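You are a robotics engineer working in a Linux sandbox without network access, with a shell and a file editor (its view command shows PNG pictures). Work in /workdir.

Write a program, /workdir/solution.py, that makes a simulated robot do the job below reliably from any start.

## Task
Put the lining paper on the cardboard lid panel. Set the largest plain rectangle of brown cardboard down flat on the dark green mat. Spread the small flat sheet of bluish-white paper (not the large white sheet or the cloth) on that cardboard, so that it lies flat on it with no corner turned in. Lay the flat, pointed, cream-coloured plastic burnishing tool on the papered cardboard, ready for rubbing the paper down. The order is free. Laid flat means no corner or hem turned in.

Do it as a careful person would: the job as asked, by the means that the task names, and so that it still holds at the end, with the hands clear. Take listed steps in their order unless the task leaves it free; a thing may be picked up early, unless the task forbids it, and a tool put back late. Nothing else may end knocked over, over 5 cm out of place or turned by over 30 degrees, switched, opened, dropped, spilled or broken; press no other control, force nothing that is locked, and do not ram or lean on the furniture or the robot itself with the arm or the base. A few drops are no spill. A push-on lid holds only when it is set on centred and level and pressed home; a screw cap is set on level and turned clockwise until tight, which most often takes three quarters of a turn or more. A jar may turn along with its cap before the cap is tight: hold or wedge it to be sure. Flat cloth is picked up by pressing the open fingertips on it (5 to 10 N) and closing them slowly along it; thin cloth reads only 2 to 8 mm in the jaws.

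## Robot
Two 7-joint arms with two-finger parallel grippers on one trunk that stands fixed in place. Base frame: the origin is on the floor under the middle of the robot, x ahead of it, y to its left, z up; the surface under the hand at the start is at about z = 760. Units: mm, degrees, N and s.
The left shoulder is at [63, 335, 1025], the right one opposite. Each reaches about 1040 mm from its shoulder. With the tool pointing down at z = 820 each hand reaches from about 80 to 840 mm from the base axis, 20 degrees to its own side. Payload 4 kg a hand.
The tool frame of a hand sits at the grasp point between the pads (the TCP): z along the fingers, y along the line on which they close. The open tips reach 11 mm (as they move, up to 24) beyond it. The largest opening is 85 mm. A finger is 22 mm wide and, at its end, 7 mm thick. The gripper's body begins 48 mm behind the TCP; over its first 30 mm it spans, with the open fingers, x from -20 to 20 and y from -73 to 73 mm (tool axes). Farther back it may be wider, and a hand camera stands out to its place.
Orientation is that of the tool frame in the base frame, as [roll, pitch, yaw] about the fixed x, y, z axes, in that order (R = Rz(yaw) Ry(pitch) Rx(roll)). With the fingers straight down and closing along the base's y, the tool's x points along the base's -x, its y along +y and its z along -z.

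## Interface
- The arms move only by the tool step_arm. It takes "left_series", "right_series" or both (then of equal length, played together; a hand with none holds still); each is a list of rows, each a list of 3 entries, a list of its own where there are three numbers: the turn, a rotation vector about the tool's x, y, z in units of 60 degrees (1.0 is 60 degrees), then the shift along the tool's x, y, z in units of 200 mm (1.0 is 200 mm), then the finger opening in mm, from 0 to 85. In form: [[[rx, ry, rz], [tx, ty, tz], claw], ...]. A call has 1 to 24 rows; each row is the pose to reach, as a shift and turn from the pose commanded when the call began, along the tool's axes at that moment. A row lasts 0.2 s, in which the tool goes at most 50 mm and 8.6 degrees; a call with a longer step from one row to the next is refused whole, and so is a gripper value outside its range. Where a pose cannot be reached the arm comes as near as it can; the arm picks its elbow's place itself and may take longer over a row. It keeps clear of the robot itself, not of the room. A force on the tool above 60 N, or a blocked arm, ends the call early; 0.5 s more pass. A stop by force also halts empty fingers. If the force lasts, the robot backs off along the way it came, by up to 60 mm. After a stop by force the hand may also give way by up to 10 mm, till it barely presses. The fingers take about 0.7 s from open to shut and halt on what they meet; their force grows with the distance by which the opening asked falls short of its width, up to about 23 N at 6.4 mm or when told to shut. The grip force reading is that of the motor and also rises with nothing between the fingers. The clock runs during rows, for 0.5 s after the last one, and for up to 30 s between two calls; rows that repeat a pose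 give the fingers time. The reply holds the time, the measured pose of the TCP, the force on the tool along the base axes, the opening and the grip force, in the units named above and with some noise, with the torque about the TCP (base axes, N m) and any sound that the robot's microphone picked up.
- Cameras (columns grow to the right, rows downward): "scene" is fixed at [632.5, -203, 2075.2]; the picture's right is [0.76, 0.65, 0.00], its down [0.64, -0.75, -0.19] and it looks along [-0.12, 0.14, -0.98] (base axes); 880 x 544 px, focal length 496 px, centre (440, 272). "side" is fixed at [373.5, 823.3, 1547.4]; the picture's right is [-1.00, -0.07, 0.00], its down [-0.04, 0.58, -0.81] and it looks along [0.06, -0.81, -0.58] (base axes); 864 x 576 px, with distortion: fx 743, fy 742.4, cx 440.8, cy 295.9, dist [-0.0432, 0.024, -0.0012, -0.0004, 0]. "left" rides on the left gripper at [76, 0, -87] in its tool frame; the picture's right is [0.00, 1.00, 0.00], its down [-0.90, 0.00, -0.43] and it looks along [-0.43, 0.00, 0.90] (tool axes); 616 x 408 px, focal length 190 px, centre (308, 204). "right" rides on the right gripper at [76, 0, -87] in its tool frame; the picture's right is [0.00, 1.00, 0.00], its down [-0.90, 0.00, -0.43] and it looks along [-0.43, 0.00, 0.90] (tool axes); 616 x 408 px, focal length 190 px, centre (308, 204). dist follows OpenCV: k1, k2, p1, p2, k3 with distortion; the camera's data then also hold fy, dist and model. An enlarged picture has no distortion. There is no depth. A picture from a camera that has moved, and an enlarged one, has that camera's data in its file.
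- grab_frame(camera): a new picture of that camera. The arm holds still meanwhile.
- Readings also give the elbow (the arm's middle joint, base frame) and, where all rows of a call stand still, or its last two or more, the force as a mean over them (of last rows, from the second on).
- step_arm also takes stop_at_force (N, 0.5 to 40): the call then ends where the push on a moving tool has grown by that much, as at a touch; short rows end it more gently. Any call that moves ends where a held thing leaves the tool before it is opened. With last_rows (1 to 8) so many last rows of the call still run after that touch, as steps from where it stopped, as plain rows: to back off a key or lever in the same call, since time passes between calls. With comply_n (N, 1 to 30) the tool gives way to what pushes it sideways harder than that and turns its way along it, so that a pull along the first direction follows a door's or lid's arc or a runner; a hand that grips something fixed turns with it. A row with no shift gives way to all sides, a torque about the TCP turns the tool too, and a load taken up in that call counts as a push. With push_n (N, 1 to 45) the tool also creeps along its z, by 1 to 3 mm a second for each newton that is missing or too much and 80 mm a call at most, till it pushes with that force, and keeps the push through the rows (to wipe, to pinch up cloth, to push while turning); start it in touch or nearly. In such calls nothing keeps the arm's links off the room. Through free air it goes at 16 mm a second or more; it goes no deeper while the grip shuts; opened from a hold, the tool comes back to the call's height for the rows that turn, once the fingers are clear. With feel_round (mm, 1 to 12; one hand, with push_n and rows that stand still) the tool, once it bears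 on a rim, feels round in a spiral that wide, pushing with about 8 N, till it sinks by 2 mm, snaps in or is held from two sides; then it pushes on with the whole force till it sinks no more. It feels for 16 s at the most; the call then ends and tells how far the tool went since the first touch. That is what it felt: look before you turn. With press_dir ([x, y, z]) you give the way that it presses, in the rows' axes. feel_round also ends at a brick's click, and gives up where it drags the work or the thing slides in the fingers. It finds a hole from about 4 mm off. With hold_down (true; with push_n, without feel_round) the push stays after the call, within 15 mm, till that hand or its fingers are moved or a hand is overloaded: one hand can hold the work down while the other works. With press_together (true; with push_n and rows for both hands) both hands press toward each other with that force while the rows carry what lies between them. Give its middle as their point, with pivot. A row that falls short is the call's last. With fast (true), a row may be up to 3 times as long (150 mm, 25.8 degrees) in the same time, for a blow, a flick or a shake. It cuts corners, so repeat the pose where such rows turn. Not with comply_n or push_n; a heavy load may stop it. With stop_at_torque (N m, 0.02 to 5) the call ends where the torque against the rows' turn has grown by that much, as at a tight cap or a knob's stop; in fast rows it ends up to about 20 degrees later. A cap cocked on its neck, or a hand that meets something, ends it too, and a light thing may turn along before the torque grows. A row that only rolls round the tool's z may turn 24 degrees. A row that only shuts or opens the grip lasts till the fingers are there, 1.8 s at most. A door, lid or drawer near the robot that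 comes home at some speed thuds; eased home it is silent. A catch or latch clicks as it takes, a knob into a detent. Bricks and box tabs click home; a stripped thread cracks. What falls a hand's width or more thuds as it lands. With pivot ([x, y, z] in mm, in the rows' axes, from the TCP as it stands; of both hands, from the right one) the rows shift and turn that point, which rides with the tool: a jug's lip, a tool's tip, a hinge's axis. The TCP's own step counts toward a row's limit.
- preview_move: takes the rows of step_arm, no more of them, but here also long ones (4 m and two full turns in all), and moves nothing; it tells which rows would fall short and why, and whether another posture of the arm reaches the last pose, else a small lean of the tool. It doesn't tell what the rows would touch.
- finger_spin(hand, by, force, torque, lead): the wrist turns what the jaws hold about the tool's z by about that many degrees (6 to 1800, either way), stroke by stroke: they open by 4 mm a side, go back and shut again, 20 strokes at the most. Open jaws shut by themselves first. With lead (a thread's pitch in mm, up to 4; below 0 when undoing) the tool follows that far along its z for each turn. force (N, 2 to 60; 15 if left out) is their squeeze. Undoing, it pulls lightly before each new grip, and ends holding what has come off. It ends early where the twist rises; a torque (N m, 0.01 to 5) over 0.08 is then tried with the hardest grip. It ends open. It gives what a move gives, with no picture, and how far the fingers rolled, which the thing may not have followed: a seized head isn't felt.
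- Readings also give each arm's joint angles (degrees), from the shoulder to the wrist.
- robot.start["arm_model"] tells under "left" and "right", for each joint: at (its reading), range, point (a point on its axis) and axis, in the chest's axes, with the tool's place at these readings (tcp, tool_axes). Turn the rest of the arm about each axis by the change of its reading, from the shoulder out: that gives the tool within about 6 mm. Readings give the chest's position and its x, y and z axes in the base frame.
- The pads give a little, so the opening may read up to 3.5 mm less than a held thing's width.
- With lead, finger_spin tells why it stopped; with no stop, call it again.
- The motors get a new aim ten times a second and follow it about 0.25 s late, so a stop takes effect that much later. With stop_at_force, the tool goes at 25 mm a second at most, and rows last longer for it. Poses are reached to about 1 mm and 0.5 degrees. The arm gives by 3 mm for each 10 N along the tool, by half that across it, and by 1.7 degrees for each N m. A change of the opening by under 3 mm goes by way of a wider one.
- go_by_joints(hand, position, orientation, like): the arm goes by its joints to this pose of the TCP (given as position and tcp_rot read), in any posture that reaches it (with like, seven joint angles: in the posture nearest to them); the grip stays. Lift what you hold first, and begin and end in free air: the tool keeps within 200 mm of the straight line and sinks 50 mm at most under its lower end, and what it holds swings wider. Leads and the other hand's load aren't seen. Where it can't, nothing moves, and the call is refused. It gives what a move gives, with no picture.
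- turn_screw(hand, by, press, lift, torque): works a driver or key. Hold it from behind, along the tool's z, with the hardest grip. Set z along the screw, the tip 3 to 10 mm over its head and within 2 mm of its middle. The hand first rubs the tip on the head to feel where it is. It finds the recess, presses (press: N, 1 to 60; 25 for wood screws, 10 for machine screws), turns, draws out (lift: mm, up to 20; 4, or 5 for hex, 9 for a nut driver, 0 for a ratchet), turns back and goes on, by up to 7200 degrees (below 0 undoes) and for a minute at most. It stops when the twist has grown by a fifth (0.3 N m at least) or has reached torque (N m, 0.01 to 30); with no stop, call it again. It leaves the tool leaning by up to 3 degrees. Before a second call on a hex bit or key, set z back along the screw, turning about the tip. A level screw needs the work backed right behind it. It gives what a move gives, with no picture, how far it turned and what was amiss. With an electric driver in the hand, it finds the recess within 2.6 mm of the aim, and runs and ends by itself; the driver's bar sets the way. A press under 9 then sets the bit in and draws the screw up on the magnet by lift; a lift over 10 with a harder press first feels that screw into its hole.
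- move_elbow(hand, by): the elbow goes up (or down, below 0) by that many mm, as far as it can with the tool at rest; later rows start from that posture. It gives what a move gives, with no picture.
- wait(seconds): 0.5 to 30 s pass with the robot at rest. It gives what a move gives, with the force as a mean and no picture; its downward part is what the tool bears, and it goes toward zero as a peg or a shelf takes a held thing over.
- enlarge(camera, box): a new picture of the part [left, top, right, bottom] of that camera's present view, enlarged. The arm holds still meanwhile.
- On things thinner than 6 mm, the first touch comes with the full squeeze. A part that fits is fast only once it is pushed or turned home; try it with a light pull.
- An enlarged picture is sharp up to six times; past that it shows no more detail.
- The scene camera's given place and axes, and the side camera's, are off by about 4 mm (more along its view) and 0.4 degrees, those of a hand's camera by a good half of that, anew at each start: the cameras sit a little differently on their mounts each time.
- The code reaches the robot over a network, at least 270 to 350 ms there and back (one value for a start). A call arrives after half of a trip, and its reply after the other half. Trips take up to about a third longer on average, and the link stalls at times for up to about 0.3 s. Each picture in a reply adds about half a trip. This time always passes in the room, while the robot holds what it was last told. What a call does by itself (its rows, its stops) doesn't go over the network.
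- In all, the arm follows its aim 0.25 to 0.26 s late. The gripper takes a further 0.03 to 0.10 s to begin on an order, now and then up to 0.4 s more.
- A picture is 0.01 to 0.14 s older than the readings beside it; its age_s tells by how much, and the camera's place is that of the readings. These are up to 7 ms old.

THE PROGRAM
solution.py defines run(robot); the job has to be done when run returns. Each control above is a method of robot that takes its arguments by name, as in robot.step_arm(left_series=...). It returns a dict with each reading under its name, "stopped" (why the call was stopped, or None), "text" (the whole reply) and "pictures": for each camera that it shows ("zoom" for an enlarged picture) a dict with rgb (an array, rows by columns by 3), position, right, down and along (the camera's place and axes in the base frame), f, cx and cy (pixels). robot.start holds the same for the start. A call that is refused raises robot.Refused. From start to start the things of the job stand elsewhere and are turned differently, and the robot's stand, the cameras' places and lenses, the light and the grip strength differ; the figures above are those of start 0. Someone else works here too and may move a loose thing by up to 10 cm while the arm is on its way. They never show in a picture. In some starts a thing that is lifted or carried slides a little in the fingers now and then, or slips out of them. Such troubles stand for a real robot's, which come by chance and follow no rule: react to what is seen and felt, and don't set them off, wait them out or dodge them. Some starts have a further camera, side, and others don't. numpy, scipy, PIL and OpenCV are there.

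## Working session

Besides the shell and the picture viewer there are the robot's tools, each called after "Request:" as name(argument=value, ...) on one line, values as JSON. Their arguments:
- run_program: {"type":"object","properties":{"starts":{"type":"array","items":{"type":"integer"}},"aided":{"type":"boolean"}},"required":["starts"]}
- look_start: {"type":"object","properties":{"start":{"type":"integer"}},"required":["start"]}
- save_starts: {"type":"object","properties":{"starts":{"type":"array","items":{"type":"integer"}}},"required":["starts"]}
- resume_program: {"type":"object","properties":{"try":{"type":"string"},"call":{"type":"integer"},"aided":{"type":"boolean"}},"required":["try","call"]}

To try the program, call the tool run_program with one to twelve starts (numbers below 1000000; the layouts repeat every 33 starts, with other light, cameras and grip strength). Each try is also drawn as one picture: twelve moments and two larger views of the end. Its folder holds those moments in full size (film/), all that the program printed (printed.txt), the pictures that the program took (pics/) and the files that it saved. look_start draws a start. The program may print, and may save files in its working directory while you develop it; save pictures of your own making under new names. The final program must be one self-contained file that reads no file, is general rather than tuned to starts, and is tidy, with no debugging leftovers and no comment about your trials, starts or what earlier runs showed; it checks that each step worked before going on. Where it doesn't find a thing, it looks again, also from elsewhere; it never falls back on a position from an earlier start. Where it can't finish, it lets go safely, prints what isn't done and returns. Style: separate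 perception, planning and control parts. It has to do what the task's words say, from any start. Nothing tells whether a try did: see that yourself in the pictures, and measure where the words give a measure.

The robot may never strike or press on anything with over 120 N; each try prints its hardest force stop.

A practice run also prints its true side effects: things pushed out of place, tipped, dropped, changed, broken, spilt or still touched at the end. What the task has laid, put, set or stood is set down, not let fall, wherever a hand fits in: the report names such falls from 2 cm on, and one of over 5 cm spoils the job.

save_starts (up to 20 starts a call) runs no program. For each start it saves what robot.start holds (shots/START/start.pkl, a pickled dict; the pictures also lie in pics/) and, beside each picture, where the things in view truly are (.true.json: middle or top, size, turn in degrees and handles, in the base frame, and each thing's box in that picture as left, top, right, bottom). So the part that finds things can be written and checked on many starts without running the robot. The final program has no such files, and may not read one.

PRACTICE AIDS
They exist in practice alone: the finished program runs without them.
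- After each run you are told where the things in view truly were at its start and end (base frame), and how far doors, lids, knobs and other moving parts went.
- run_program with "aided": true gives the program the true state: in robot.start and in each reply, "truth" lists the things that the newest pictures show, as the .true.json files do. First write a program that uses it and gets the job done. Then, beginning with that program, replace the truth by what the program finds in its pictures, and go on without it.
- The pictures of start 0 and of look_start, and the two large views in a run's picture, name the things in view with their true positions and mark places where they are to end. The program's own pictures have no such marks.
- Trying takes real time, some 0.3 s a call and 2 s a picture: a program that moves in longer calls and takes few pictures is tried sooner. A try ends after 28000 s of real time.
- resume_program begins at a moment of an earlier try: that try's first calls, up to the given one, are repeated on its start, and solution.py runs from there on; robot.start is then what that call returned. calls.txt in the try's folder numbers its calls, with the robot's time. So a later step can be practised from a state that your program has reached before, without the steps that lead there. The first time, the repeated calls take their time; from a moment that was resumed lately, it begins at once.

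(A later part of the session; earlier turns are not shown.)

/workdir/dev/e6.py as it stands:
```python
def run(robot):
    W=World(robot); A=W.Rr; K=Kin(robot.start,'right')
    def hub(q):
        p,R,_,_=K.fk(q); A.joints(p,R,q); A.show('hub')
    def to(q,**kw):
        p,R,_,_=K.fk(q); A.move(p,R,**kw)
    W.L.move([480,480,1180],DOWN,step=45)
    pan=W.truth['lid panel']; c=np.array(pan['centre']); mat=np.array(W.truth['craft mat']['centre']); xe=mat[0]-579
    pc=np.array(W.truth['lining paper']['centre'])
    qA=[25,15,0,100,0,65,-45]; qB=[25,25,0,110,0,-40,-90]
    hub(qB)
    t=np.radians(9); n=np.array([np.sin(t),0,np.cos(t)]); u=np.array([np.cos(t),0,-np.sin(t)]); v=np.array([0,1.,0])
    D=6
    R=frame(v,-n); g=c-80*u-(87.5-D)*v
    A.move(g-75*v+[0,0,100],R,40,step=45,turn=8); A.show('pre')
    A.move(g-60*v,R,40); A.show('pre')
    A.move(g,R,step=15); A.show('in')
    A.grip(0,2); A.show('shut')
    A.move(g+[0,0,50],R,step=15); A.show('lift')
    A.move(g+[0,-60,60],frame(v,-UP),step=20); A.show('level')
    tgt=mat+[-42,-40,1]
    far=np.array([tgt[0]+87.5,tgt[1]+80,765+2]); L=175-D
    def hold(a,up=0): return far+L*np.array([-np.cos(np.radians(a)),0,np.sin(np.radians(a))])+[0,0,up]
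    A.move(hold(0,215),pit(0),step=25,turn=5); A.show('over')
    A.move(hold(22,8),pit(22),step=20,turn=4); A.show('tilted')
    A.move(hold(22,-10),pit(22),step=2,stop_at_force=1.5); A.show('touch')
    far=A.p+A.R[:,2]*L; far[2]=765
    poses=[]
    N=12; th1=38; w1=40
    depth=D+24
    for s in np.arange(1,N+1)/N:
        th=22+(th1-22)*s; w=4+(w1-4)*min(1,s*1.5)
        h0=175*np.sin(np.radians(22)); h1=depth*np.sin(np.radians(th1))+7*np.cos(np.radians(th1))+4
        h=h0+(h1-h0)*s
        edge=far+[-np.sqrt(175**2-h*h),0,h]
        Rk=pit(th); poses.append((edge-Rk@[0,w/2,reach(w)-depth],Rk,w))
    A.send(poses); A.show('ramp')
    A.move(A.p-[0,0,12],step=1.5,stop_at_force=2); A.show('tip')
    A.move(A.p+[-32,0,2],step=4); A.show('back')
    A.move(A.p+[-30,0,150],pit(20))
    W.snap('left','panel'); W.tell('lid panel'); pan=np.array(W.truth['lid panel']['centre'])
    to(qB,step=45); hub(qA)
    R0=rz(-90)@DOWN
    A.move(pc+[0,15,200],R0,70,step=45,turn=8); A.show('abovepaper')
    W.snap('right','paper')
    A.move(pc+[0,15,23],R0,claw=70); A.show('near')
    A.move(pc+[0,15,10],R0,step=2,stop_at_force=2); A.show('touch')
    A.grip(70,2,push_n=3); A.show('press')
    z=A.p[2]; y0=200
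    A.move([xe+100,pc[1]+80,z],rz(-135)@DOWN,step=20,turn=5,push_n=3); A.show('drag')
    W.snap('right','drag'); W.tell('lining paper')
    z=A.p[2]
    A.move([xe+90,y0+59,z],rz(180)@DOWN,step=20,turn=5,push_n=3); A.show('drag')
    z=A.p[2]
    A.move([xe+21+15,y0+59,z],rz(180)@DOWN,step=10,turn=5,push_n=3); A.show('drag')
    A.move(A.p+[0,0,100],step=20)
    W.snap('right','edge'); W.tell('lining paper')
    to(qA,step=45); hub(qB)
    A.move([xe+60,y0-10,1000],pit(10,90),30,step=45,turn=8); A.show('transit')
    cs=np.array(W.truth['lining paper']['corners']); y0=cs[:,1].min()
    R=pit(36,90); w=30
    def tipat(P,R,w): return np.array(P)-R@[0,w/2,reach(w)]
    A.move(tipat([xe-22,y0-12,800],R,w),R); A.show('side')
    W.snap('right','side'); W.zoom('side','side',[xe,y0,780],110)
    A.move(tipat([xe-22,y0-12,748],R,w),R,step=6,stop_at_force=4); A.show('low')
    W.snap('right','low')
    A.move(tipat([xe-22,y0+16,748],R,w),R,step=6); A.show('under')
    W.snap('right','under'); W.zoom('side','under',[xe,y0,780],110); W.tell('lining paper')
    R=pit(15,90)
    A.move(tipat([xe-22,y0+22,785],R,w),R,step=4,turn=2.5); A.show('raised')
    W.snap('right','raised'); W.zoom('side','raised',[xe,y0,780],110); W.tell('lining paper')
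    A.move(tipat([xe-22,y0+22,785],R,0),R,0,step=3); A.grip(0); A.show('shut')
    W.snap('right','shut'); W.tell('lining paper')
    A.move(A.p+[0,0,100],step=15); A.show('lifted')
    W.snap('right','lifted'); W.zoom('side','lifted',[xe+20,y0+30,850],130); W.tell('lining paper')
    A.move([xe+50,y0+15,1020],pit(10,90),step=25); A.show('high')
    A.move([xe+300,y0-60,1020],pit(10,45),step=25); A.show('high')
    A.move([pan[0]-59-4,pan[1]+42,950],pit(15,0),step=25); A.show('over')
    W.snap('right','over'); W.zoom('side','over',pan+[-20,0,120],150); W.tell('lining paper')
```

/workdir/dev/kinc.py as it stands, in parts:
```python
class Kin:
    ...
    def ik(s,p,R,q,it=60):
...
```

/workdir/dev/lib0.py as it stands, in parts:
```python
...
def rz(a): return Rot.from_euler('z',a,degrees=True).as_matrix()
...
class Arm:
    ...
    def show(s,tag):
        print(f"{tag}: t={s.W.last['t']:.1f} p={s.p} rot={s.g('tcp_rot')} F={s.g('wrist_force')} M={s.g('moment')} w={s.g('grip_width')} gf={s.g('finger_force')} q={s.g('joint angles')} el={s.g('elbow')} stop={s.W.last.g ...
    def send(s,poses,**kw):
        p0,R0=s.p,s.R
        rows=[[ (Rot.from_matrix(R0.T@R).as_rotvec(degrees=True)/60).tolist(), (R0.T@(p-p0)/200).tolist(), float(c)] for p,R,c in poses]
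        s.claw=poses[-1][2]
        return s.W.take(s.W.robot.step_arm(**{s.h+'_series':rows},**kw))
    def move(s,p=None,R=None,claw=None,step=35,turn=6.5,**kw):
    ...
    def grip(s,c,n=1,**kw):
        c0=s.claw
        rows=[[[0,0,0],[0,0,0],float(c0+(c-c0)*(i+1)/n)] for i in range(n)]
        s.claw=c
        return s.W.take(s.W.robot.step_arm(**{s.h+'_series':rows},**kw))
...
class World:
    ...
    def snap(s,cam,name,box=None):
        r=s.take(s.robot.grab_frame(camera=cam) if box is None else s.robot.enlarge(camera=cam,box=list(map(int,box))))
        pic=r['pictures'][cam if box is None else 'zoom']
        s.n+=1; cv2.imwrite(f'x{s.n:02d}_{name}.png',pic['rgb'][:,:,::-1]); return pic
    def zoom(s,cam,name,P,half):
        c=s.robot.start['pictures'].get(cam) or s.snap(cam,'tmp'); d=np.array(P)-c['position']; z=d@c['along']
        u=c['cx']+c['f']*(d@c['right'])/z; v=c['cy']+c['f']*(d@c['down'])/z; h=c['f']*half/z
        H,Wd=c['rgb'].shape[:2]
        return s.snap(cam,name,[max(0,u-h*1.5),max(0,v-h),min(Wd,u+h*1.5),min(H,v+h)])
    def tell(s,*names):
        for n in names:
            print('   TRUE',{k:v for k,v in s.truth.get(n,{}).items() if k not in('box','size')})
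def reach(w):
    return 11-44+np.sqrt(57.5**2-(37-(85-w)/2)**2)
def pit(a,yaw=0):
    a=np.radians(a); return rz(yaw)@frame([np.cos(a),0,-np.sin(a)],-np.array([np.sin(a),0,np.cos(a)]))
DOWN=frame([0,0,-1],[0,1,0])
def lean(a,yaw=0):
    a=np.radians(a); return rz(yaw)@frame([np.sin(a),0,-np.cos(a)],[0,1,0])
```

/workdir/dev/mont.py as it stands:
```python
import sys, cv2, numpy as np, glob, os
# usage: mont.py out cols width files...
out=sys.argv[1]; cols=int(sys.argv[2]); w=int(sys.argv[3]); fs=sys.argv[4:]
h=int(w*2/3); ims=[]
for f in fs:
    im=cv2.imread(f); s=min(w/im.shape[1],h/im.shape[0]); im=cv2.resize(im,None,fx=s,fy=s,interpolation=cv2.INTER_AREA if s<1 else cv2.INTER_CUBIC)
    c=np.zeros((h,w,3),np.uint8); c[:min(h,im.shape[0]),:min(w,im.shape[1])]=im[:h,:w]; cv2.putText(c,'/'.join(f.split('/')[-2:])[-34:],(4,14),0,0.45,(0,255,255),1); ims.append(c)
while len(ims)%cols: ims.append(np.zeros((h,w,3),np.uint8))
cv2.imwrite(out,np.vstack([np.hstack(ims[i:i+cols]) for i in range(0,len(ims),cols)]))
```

Request:
run_program(starts=[0,20], aided=true)

```text
start 0: the program ran to its end; ended at 120 s after 54 calls; force stops 0; side effects: liner is still touched; picture: runs/008_start0/film.png
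truly, at the start (base frame, mm): lid panel middle [469.0, 230.0, 909.0], turned 0.0 degrees; craft mat middle [779.0, -64.0, 764.0], turned -90.0 degrees; lining paper middle [460.0, -100.0, 760.0]; lid panel top [469.0, 230.0, 911.0], turned 0.0 degrees; burnisher middle [414.0, -480.0, 764.0], turned -77.0 degrees; keepsake box lid middle [497.0, 230.0, 888.0], turned to -0.0 degrees (shut 0.0, open 110.0); keepsake box middle [501.0, 230.0, 822.0], turned -90.0 degrees; keepsake box drawer middle [483.0, 230.0, 782.0], slid to -0.0 (shut 0.0, open 95.0)
truly, at the end (base frame, mm): lid panel middle [745.0, -108.0, 767.0], turned -91.0 degrees; craft mat middle [779.0, -64.0, 764.0], turned -90.0 degrees; lining paper middle [732.0, -100.0, 904.0]; lid panel top [745.0, -108.0, 768.0], turned -91.0 degrees; burnisher middle [414.0, -480.0, 764.0], turned -77.0 degrees; foam strip middle [614.0, -13.0, 761.0], turned 84.0 degrees; desk pad middle [807.0, -63.0, 768.0], turned -90.0 degrees; straightedge middle [696.0, -289.0, 761.0], turned 174.0 degrees; glitter lid middle [871.0, -330.0, 829.0], turned -90.0 degrees; cardboard offcut middle [649.0, -359.0, 761.0], turned -90.0 degrees; keepsake box lid middle [497.0, 230.0, 888.0], turned to -0.0 degrees (shut 0.0, open 110.0); trinket box middle [871.0, -325.0, 797.0], turned -90.0 degrees; keepsake box middle [501.0, 230.0, 822.0], turned -90.0 degrees; white paint cap middle [632.0, -429.0, 824.0], turned 130.0 degrees; lime paint cap middle [604.0, -427.0, 806.0], turned 140.0 degrees; keepsake box drawer middle [483.0, 230.0, 782.0], slid to 0.0 (shut 0.0, open 95.0)
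truly, parts that move: keepsake box lid turns from 0 (shut) to 110 (open) degrees: -0 at the start, -0 to -0 on the way, -0 at the end; keepsake box drawer slides from 0 (shut) to 95 (open) mm: -0 at the start, -0 to -0 on the way, 0 at the end; punch lever turns from 0 (shut) to 26 (open) degrees: -0 at the start, -0 to -0 on the way, -0 at the end
-0.1, -0.2, 0.2] M=[0.01, -0.02, 0.02] w=30.4 gf=0.1 q=[56.3, 56.8, -11.3, 136.3, 18.2, -61.9, -74.2] el=[261.2, -42.1, 1258.8] stop=None
under: t=98.8 p=[178.2 203.2 774.1] rot=[-126.0, 0.2, 0.2] F=[-0.7, 0.5, -0.9] M=[0.04, 0.01, -0.01] w=30.4 gf=0.0 q=[57.4, 55.9, -12.5, 131.6, 16.8, -56.5, -75.5] el=[251.8, -40.9, 1262.7] stop=None
   TRUE {'name': 'lining paper', 'centre': [221.0, 260.0, 759.0], 'corners': [[293.0, 201.0, 760.0], [294.0, 319.0, 760.0], [149.0, 320.0, 752.0], [147.0, 202.0, 755.0]], 'top_z': 761.0}
raised: t=102.5 p=[178.1 199.7 805.8] rot=[-105.3, -0.1, -0.2] F=[-0.2, -0.5, -0.2] M=[0.01, -0.01, 0.01] w=30.4 gf=0.1 q=[52.9, 71.1, -11.8, 135.5, 27.8, -91.9, -67.1] el=[303.6, -19.2, 1162.8] stop=None
   TRUE {'name': 'lining paper', 'centre': [220.0, 261.0, 771.0], 'corners': [[293.0, 317.0, 760.0], [148.0, 321.0, 766.0], [148.0, 207.0, 797.0], [291.0, 200.0, 770.0]], 'top_z': 797.0}
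shut: t=106.5 p=[177.9 196.4 791.3] rot=[-104.7, -0.2, -0.1] F=[-0.2, -0.2, 0.5] M=[0.0, 0.02, -0.05] w=2.0 gf=22.8 q=[52.6, 74.4, -11.3, 134.5, 29.1, -94.3, -65.8] el=[311.4, -10.9, 1137.9] stop=None
   TRUE {'name': 'lining paper', 'centre': [220.0, 262.0, 771.0], 'corners': [[292.0, 202.0, 776.0], [294.0, 318.0, 760.0], [148.0, 320.0, 757.0], [147.0, 206.0, 789.0]], 'top_z': 789.0}
lifted: t=109.2 p=[179.  196.4 890.3] rot=[-104.8, -0.2, -0.2] F=[0.4, -0.1, -0.4] M=[-0.01, -0.01, -0.04] w=2.0 gf=23.0 q=[51.6, 55.6, -14.0, 141.2, 25.3, -84.1, -72.0] el=[279.9, -63.9, 1264.4] stop=None
   TRUE {'name': 'lining paper', 'centre': [212.0, 247.0, 844.0], 'corners': [[261.0, 265.0, 768.0], [147.0, 314.0, 841.0], [148.0, 207.0, 888.0], [276.0, 178.0, 846.0]], 'top_z': 889.0}
high: t=112.4 p=[ 251.1  211.  1020.5] rot=[-100.3, -0.1, 0.1] F=[-0.3, -1.1, -0.7] M=[-0.06, -0.01, -0.01] w=2.0 gf=22.8 q=[38.3, 33.9, -16.6, 132.6, 39.8, -62.6, -92.0] el=[247.4, -190.6, 1375.7] stop=None
high: t=115.5 p=[ 496.9  139.7 1019. ] rot=[-99.8, 0.4, -44.9] F=[0.3, 0.3, 0.4] M=[-0.04, 0.01, 0.0] w=2.0 gf=23.0 q=[43.4, 35.1, -6.9, 127.1, -5.1, -62.5, -84.8] el=[240.9, -167.7, 1369.4] stop=None
over: t=118.8 p=[682.7 -67.8 951. ] rot=[-104.7, -0.1, -89.7] F=[-0.3, 0.1, 0.8] M=[-0.02, -0.03, 0.02] w=2.0 gf=23.0 q=[41.2, 45.1, 3.5, 113.1, -44.5, -57.2, -76.2] el=[287.4, -136.3, 1321.9] stop=None
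   TRUE {'name': 'lining paper', 'centre': [732.0, -100.0, 904.0], 'corners': [[800.0, -35.0, 902.0], [693.0, -36.0, 949.0], [663.0, -163.0, 905.0], [750.0, -148.0, 827.0]], 'top_z': 950.0}

start 20: the program ran to its end; ended at 119 s after 54 calls; force stops 0; side effects: liner is still touched; picture: runs/008_start20/film.png
truly, at the start (base frame, mm): lid panel middle [569.0, 230.0, 909.0], turned 0.0 degrees; craft mat middle [879.0, -64.0, 764.0], turned -90.0 degrees; lining paper middle [560.0, -100.0, 760.0]; lid panel top [569.0, 230.0, 911.0], turned 0.0 degrees; burnisher middle [499.0, -376.0, 764.0], turned 79.0 degrees; keepsake box lid middle [597.0, 230.0, 888.0], turned to -0.0 degrees (shut 0.0, open 110.0); keepsake box middle [601.0, 230.0, 822.0], turned -90.0 degrees; keepsake box drawer middle [583.0, 230.0, 782.0], slid to -0.0 (shut 0.0, open 95.0)
truly, at the end (base frame, mm): lid panel middle [845.0, -105.0, 767.0], turned -91.0 degrees; craft mat middle [879.0, -64.0, 764.0], turned -90.0 degrees; lining paper middle [830.0, -98.0, 901.0]; lid panel top [845.0, -105.0, 768.0], turned -91.0 degrees; burnisher middle [499.0, -376.0, 764.0], turned 79.0 degrees; foam strip middle [714.0, -13.0, 761.0], turned 84.0 degrees; desk pad middle [907.0, -63.0, 768.0], turned -90.0 degrees; straightedge middle [796.0, -289.0, 761.0], turned 174.0 degrees; glitter lid middle [971.0, -330.0, 829.0], turned -90.0 degrees; keepsake box lid middle [597.0, 230.0, 888.0], turned to -0.0 degrees (shut 0.0, open 110.0); cardboard offcut middle [749.0, -359.0, 761.0], turned -90.0 degrees; trinket box middle [971.0, -325.0, 797.0], turned -90.0 degrees; keepsake box middle [601.0, 230.0, 822.0], turned -90.0 degrees; white paint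 cap middle [732.0, -429.0, 824.0], turned 130.0 degrees; keepsake box drawer middle [583.0, 230.0, 782.0], slid to 0.0 (shut 0.0, open 95.0); lime paint cap middle [704.0, -427.0, 806.0], turned 140.0 degrees
truly, parts that move: keepsake box lid turns from 0 (shut) to 110 (open) degrees: -0 at the start, -0 to -0 on the way, -0 at the end; keepsake box drawer slides from 0 (shut) to 95 (open) mm: -0 at the start, -0 to -0 on the way, 0 at the end
9, -0.1, -0.1] F=[0.2, 0.4, 0.0] M=[-0.01, 0.0, -0.02] w=30.5 gf=0.0 q=[42.8, 55.0, -8.6, 126.5, 37.2, -50.5, -82.1] el=[314.6, -101.4, 1264.5] stop=None
under: t=97.4 p=[278.1 203.7 774.3] rot=[-125.9, -0.1, 0.0] F=[-0.4, 0.3, -0.5] M=[-0.01, 0.01, -0.04] w=30.5 gf=0.2 q=[45.4, 55.2, -9.2, 122.6, 35.8, -47.4, -84.2] el=[308.9, -87.5, 1267.2] stop=None
   TRUE {'name': 'lining paper', 'centre': [321.0, 260.0, 759.0], 'corners': [[394.0, 200.0, 760.0], [395.0, 318.0, 760.0], [250.0, 320.0, 752.0], [248.0, 202.0, 755.0]], 'top_z': 761.0}
raised: t=101.3 p=[279.3 200.7 805.8] rot=[-105.2, 0.1, -0.2] F=[0.1, 0.1, -1.0] M=[0.04, 0.0, -0.04] w=30.5 gf=0.0 q=[37.9, 67.3, -10.8, 125.6, 42.6, -76.5, -73.7] el=[369.2, -99.3, 1186.0] stop=None
   TRUE {'name': 'lining paper', 'centre': [322.0, 262.0, 771.0], 'corners': [[393.0, 201.0, 770.0], [395.0, 318.0, 760.0], [250.0, 321.0, 766.0], [250.0, 208.0, 797.0]], 'top_z': 797.0}
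shut: t=105.3 p=[277.2 196.6 791.8] rot=[-105.2, 0.1, 0.1] F=[0.1, 0.1, 0.2] M=[-0.01, -0.01, 0.01] w=1.9 gf=25.9 q=[38.2, 69.7, -9.7, 125.1, 43.4, -78.4, -72.9] el=[372.9, -91.6, 1171.0] stop=None
   TRUE {'name': 'lining paper', 'centre': [320.0, 262.0, 772.0], 'corners': [[394.0, 318.0, 760.0], [249.0, 320.0, 757.0], [246.0, 207.0, 789.0], [391.0, 201.0, 777.0]], 'top_z': 789.0}
lifted: t=108.0 p=[276.2 196.1 891.7] rot=[-105.2, 0.1, 0.1] F=[0.1, 0.0, 0.4] M=[0.0, 0.01, 0.0] w=1.9 gf=26.2 q=[36.4, 52.7, -13.0, 130.8, 42.5, -69.6, -80.3] el=[331.3, -138.7, 1282.2] stop=None
   TRUE {'name': 'lining paper', 'centre': [311.0, 246.0, 845.0], 'corners': [[360.0, 263.0, 769.0], [246.0, 313.0, 842.0], [245.0, 206.0, 889.0], [374.0, 177.0, 848.0]], 'top_z': 890.0}
high: t=111.2 p=[ 352.9  211.9 1019.6] rot=[-100.1, 0.0, 0.0] F=[0.3, -0.3, 0.0] M=[-0.02, -0.04, -0.02] w=1.9 gf=25.7 q=[28.1, 38.0, -15.0, 119.4, 57.2, -58.6, -104.4] el=[289.5, -215.8, 1357.4] stop=None
high: t=114.2 p=[ 597.6  139.1 1019.4] rot=[-99.8, 0.1, -44.7] F=[0.3, 0.6, -0.9] M=[0.01, -0.01, -0.03] w=1.9 gf=25.8 q=[35.0, 39.3, -3.9, 113.5, 8.4, -52.9, -91.5] el=[281.1, -182.5, 1350.2] stop=None
over: t=117.4 p=[781.3 -65.1 949.5] rot=[-104.9, 0.0, -90.2] F=[-0.9, -0.9, -0.5] M=[0.0, -0.01, 0.05] w=1.9 gf=26.0 q=[39.6, 51.0, 12.1, 96.2, -43.1, -42.8, -74.8] el=[316.4, -127.4, 1290.8] stop=None
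   TRUE {'name': 'lining paper', 'centre': [830.0, -98.0, 901.0], 'corners': [[899.0, -35.0, 899.0], [792.0, -34.0, 947.0], [758.0, -158.0, 902.0], [845.0, -145.0, 823.0]], 'top_z': 948.0}
```

```bash
cd /workdir; ls -l --time-style=full-iso runs/008_start*/film.png; grep -A1 -E "^(drag|edge|side|low|press)" runs/008_start0/printed.txt | cut -c1-210; python3 dev/mont.py dev/m.png 4 480 runs/008_start0/x*.png
```

```text
-rw-r--r-- 1 agent agent 1616097 1970-01-01 00:00:00.000000000 +0000 runs/008_start0/film.png
-rw-r--r-- 1 agent agent 1523529 1970-01-01 00:00:00.000000000 +0000 runs/008_start20/film.png
press: t=65.5 p=[460.5 -84.6 776.9] rot=[180.0, 0.1, 89.9] F=[0.8, -0.1, 3.7] M=[0.03, 0.06, -0.03] w=70.7 gf=0.5 q=[20.0, 43.7, -17.6, 100.7, 19.6, 38.7, 41.4] el=[336.2, -238.6, 1331.6] stop=None
drag: t=68.1 p=[299.4 -20.3 777.1] rot=[180.0, -0.2, 44.8] F=[-0.2, -0.2, 1.8] M=[0.04, 0.03, 0.02] w=70.7 gf=0.4 q=[50.0, 36.0, -3.1, 116.8, 4.1, 27.2, -11.3] el=[226.1, -143.2, 1369.4] stop=None
   TRUE {'name': 'lining paper', 'centre': [288.0, -30.0, 760.0], 'corners': [[381.0, -19.0, 760.0], [296.0, 63.0, 760.0], [195.0, -42.0, 760.0], [279.0, -124.0, 761.0]], 'top_z': 762.0}
drag: t=72.2 p=[290.  260.4 776.9] rot=[-180.0, 0.0, 0.1] F=[1.0, -1.2, 3.8] M=[-0.03, 0.0, 0.02] w=70.7 gf=0.5 q=[73.2, 59.0, 10.7, 61.0, -10.5, 60.9, -62.4] el=[170.9, 14.3, 1240.4] stop=None
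drag: t=74.2 p=[235.5 258.3 777.1] rot=[-180.0, 0.0, 0.2] F=[-0.1, 0.1, 2.3] M=[0.03, -0.02, 0.04] w=70.7 gf=0.5 q=[78.3, 56.5, 10.7, 66.9, -10.6, 57.5, -66.4] el=[136.6, 10.7, 1256.9] stop=None
   TRUE {'name': 'lining paper', 'centre': [220.0, 258.0, 759.0], 'corners': [[294.0, 200.0, 760.0], [292.0, 318.0, 760.0], [147.0, 315.0, 750.0], [149.0, 197.0, 751.0]], 'top_z': 761.0}
--
side: t=92.6 p=[178.7 173.5 827.2] rot=[-126.0, 0.2, -0.4] F=[0.5, -0.9, 0.7] M=[-0.01, -0.02, -0.02] w=30.4 gf=0.2 q=[54.8, 46.1, -13.4, 138.0, 17.8, -53.5, -77.6] el=[242.1, -87.0, 1319.9] stop=None
low: t=96.5 p=[176.2 174.8 772.4] rot=[-126.1, 0.1, 0.2] F=[-0.1, -0.2, 0.2] M=[0.01, -0.02, 0.02] w=30.4 gf=0.1 q=[56.3, 56.8, -11.3, 136.3, 18.2, -61.9, -74.2] el=[261.2, -42.1, 1258.8] stop=None
under: t=98.8 p=[178.2 203.2 774.1] rot=[-126.0, 0.2, 0.2] F=[-0.7, 0.5, -0.9] M=[0.04, 0.01, -0.01] w=30.4 gf=0.0 q=[57.4, 55.9, -12.5, 131.6, 16.8, -56.5, -75.5] el=[251.8, -40.9, 1262.7] stop=None
```

View /workdir/dev/m.png

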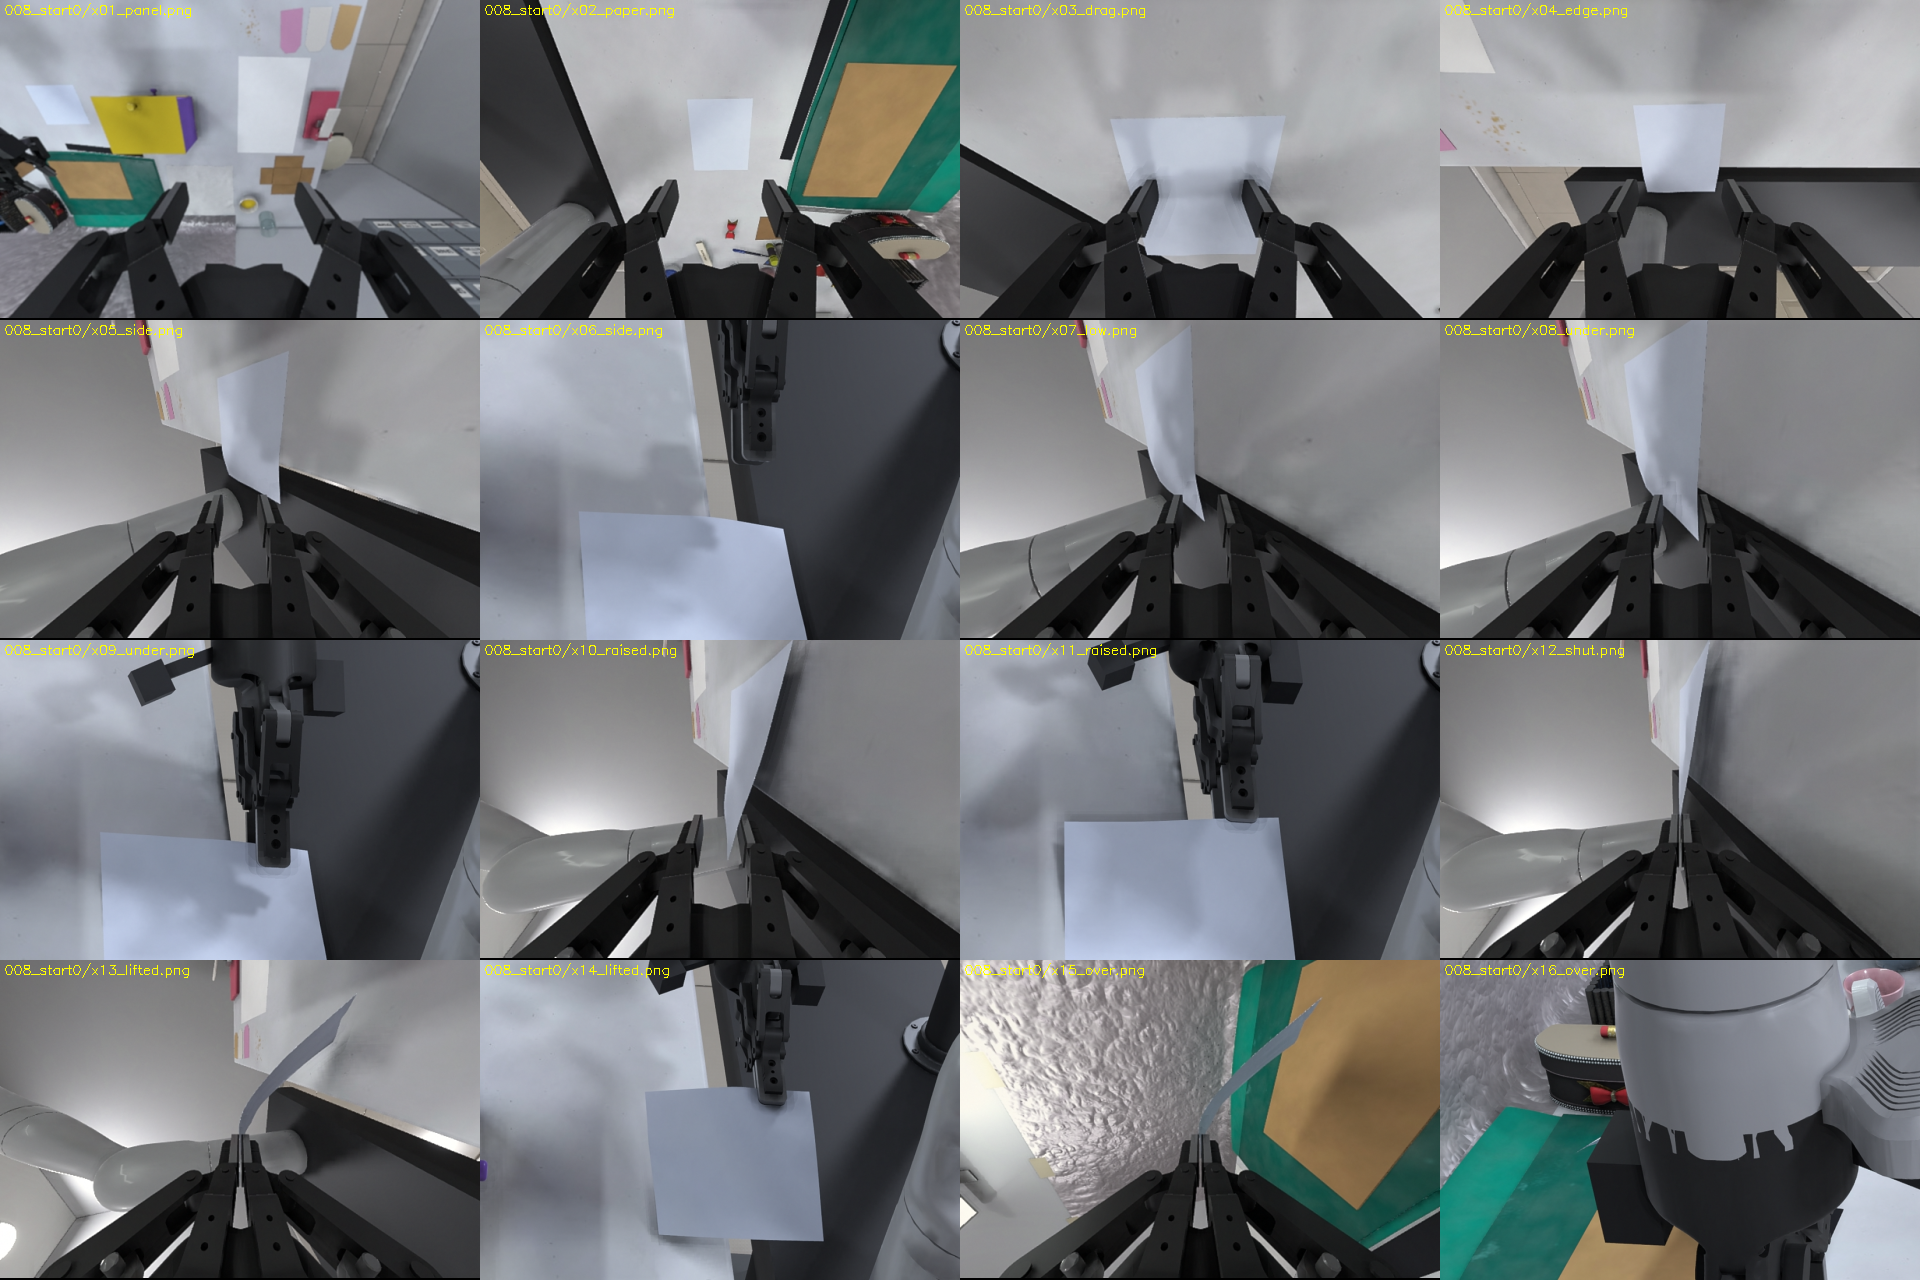

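```bash
cd /workdir; python3 - <<'E'
s=open('dev/e6.py').read()
s=s.replace("""    W.L.move([480,480,1180],DOWN,step=45)
""","")
s=s.replace("""    hub(qB)
    t=np""","""    W.L.move([c[0]+40,c[1]+30,1170],DOWN,step=45); W.snap('left','panel0')
    A.move([mat[0]-200,mat[1]-20,1080],lean(12),step=45); W.snap('right','mat0')
    to(qA[:6]+[100],step=45,turn=8); A.move(None,A.R@rz(170),turn=22)
    hub(qB)
    t=np""",1)
s=s.replace("""    A.move(g-60*v,R,40); A.show('pre')
""","""    A.move(g-60*v,R,40); A.show('pre')
    W.snap('left','panel1'); W.snap('right','panel1'); W.tell('lid panel')
    c=np.array(W.truth['lid panel']['centre']); g=c-80*u-(87.5-D)*v
""")
s=s.replace("""A.show('over')
    A.move(hold(22,8)""","""A.show('over')
    W.snap('scene','carried'); W.snap('right','carried'); W.tell('lid panel')
    A.move(hold(22,8)""").replace("hold(22","hold(19").replace("pit(22)","pit(19)").replace("th=22+(th1-22)","th=19+(th1-19)").replace("np.radians(22)","np.radians(19)")
s=s.replace("""    W.snap('left','panel'); W.tell('lid panel'); pan=np.array(W.truth['lid panel']['centre'])
    to(qB,step=45); hub(qA)
""","""    W.L.move([480,480,1180],DOWN,step=45)
    to(qB,step=45); hub(qA)
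    A.move([mat[0]-130,mat[1]-40,980],lean(25,15)@rz(180),85,step=45,turn=8); A.show('view')
    W.snap('right','panel2'); W.snap('scene','panel2'); W.tell('lid panel','lining paper','burnisher'); pan=np.array(W.truth['lid panel']['centre'])
    pc=np.array(W.truth['lining paper']['centre'])
""")
s=s.replace("""    W.snap('right','paper')
""","""    W.snap('right','paper'); W.tell('lining paper','burnisher')
""")
s=s.replace("""    W.snap('right','drag'); W.tell('lining paper')\n""","")
s=s.replace("A.move([xe+100,pc[1]+80,z]","A.move([xe+110,pc[1]+100,z]")
s=s.replace("""W.zoom('side','side',[xe,y0,780],110)""","""W.tell('lining paper')""")
s=s.replace("""W.zoom('side','under',[xe,y0,780],110); ""","").replace("""W.snap('right','raised'); W.zoom('side','raised',[xe,y0,780],110); W.tell('lining paper')""","").replace("""    W.snap('right','shut'); W.tell('lining paper')\n""","").replace("""W.zoom('side','lifted',[xe+20,y0+30,850],130); ""","").replace("    W.snap('right','low')\n","")
s=s[:s.index("    A.move([pan[0]-59-4")]
s+='''    fin=np.array([pan[0]-59+2,pan[1]+42,768.])
    A.move(fin+[60,-45,190],pit(15,0),step=25); A.show('over')
    W.snap('right','over'); W.tell('lining paper')
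    A.move(fin+[60,-45,130],pit(15,0),step=20)
    A.move(fin+[3,0,50],pit(22,0),step=8); A.show('laid')
    W.snap('right','laid'); W.zoom('side','laid',pan+[-30,0,20],120); W.tell('lining paper')
    poses=[]; e0=A.p+A.R[:,2]*2; depth=22
    e1=fin+[0,0,depth*np.sin(np.radians(38))+7*np.cos(np.radians(38))+4]
    for s in np.arange(1,11)/10:
        th=22+16*s; w=2+38*min(1,s*1.5); Rk=pit(th); poses.append((e0+(e1-e0)*s-Rk@[0,w/2,reach(w)-depth],Rk,w))
    A.send(poses); A.show('ramp')
    W.zoom('side','ramp',pan+[-30,0,20],120); W.tell('lining paper')
    A.move(A.p+[-34,0,0],step=4); A.show('back')
    A.move(A.p+[-30,0,150],pit(20))
    to(qB,step=45); hub(qA)
    A.move([mat[0]-130,mat[1]-40,980],lean(25,15)@rz(180),85,step=45,turn=8); A.show('view')
    W.snap('right','paper2'); W.zoom('side','paper2',pan+[0,0,10],120); W.snap('scene','paper2'); W.tell('lid panel','lining paper','burnisher')
    pc=np.array(W.truth['lining paper']['centre'])
    def plan():
        b=W.truth['burnisher']; bc=np.array(b['centre']); best=None
        for phi in (b['yaw'],b['yaw']+180):
            phi=(phi+180)%360-180; R=lean(22,phi)@rz(180); p=np.array([bc[0],bc[1],760])-R[:,2]*17+[0,0,4+6]
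            q0=np.array(qA,float); q0[6]=np.clip(phi-20,-160,160)
            q,e,_=K.ik(p,R,q0); m=min((q-K.rng[:,0]).min(),(K.rng[:,1]-q).min())-1000*e
            if best is None or m>best[0]: best=(m,phi,p,R,q)
        print('plan',best[0],best[1],best[4]); return best
    _,phi,p,R,q=plan()
    A.move([480,-200,1000],rz(180)@DOWN,step=45,turn=8)
    A.move([480,-200,1000],rz(180+phi/2)@DOWN,turn=22); A.move([480,-200,1000],rz(180+phi)@DOWN,turn=22)
    A.move(p+[0,0,170],R,50,step=45,turn=8); A.show('aboveb'); W.snap('right','burn'); W.tell('burnisher')
    _,phi,p,R,q=plan()
    A.move(p+[0,0,40],R,step=30); W.snap('right','burn2'); W.tell('burnisher')
    A.move(p+[0,0,6],R,step=20)
    A.move(p-[0,0,8],R,step=2,stop_at_force=2); A.show('btouch')
    A.move(A.p+[0,0,3.5]); zp=A.p[2]; A.grip(0); A.show('bshut')
    A.move(A.p+[0,0,170],step=25); A.show('blift'); W.snap('right','bheld'); W.tell('burnisher')
    A.move([480,-200,1000],lean(22,phi)@rz(180),step=35)
    A.move([500,-200,1000],lean(22,(phi+45)/2)@rz(180),step=35,turn=8)
    R=lean(22,45)@rz(180); p=np.array([pc[0],pc[1],zp+9])-[R[0,2]*17,R[1,2]*17,0]
    A.move([520,-200,1000],R,step=35,turn=8)
    A.move(p+[0,0,70],R,step=35); A.show('bover'); W.snap('right','bover'); W.tell('burnisher')
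    A.move(p+[0,0,8],R,step=15)
    A.move(p-[0,0,8],R,step=2,stop_at_force=2); A.show('bdown')
    A.move(A.p+[0,0,1]); A.grip(45,2); A.move(A.p+[0,0,30]); A.move(A.p+[-60,-20,120]); A.show('end')
    W.snap('right','end'); W.zoom('side','end',pan+[0,0,10],120); W.tell('lid panel','lining paper','burnisher')
'''
open('dev/e7.py','w').write(s)
E
cat dev/lib0.py dev/kinc.py dev/e7.py > solution.py; python3 -c "import solution"
```

```text
(no output)
```

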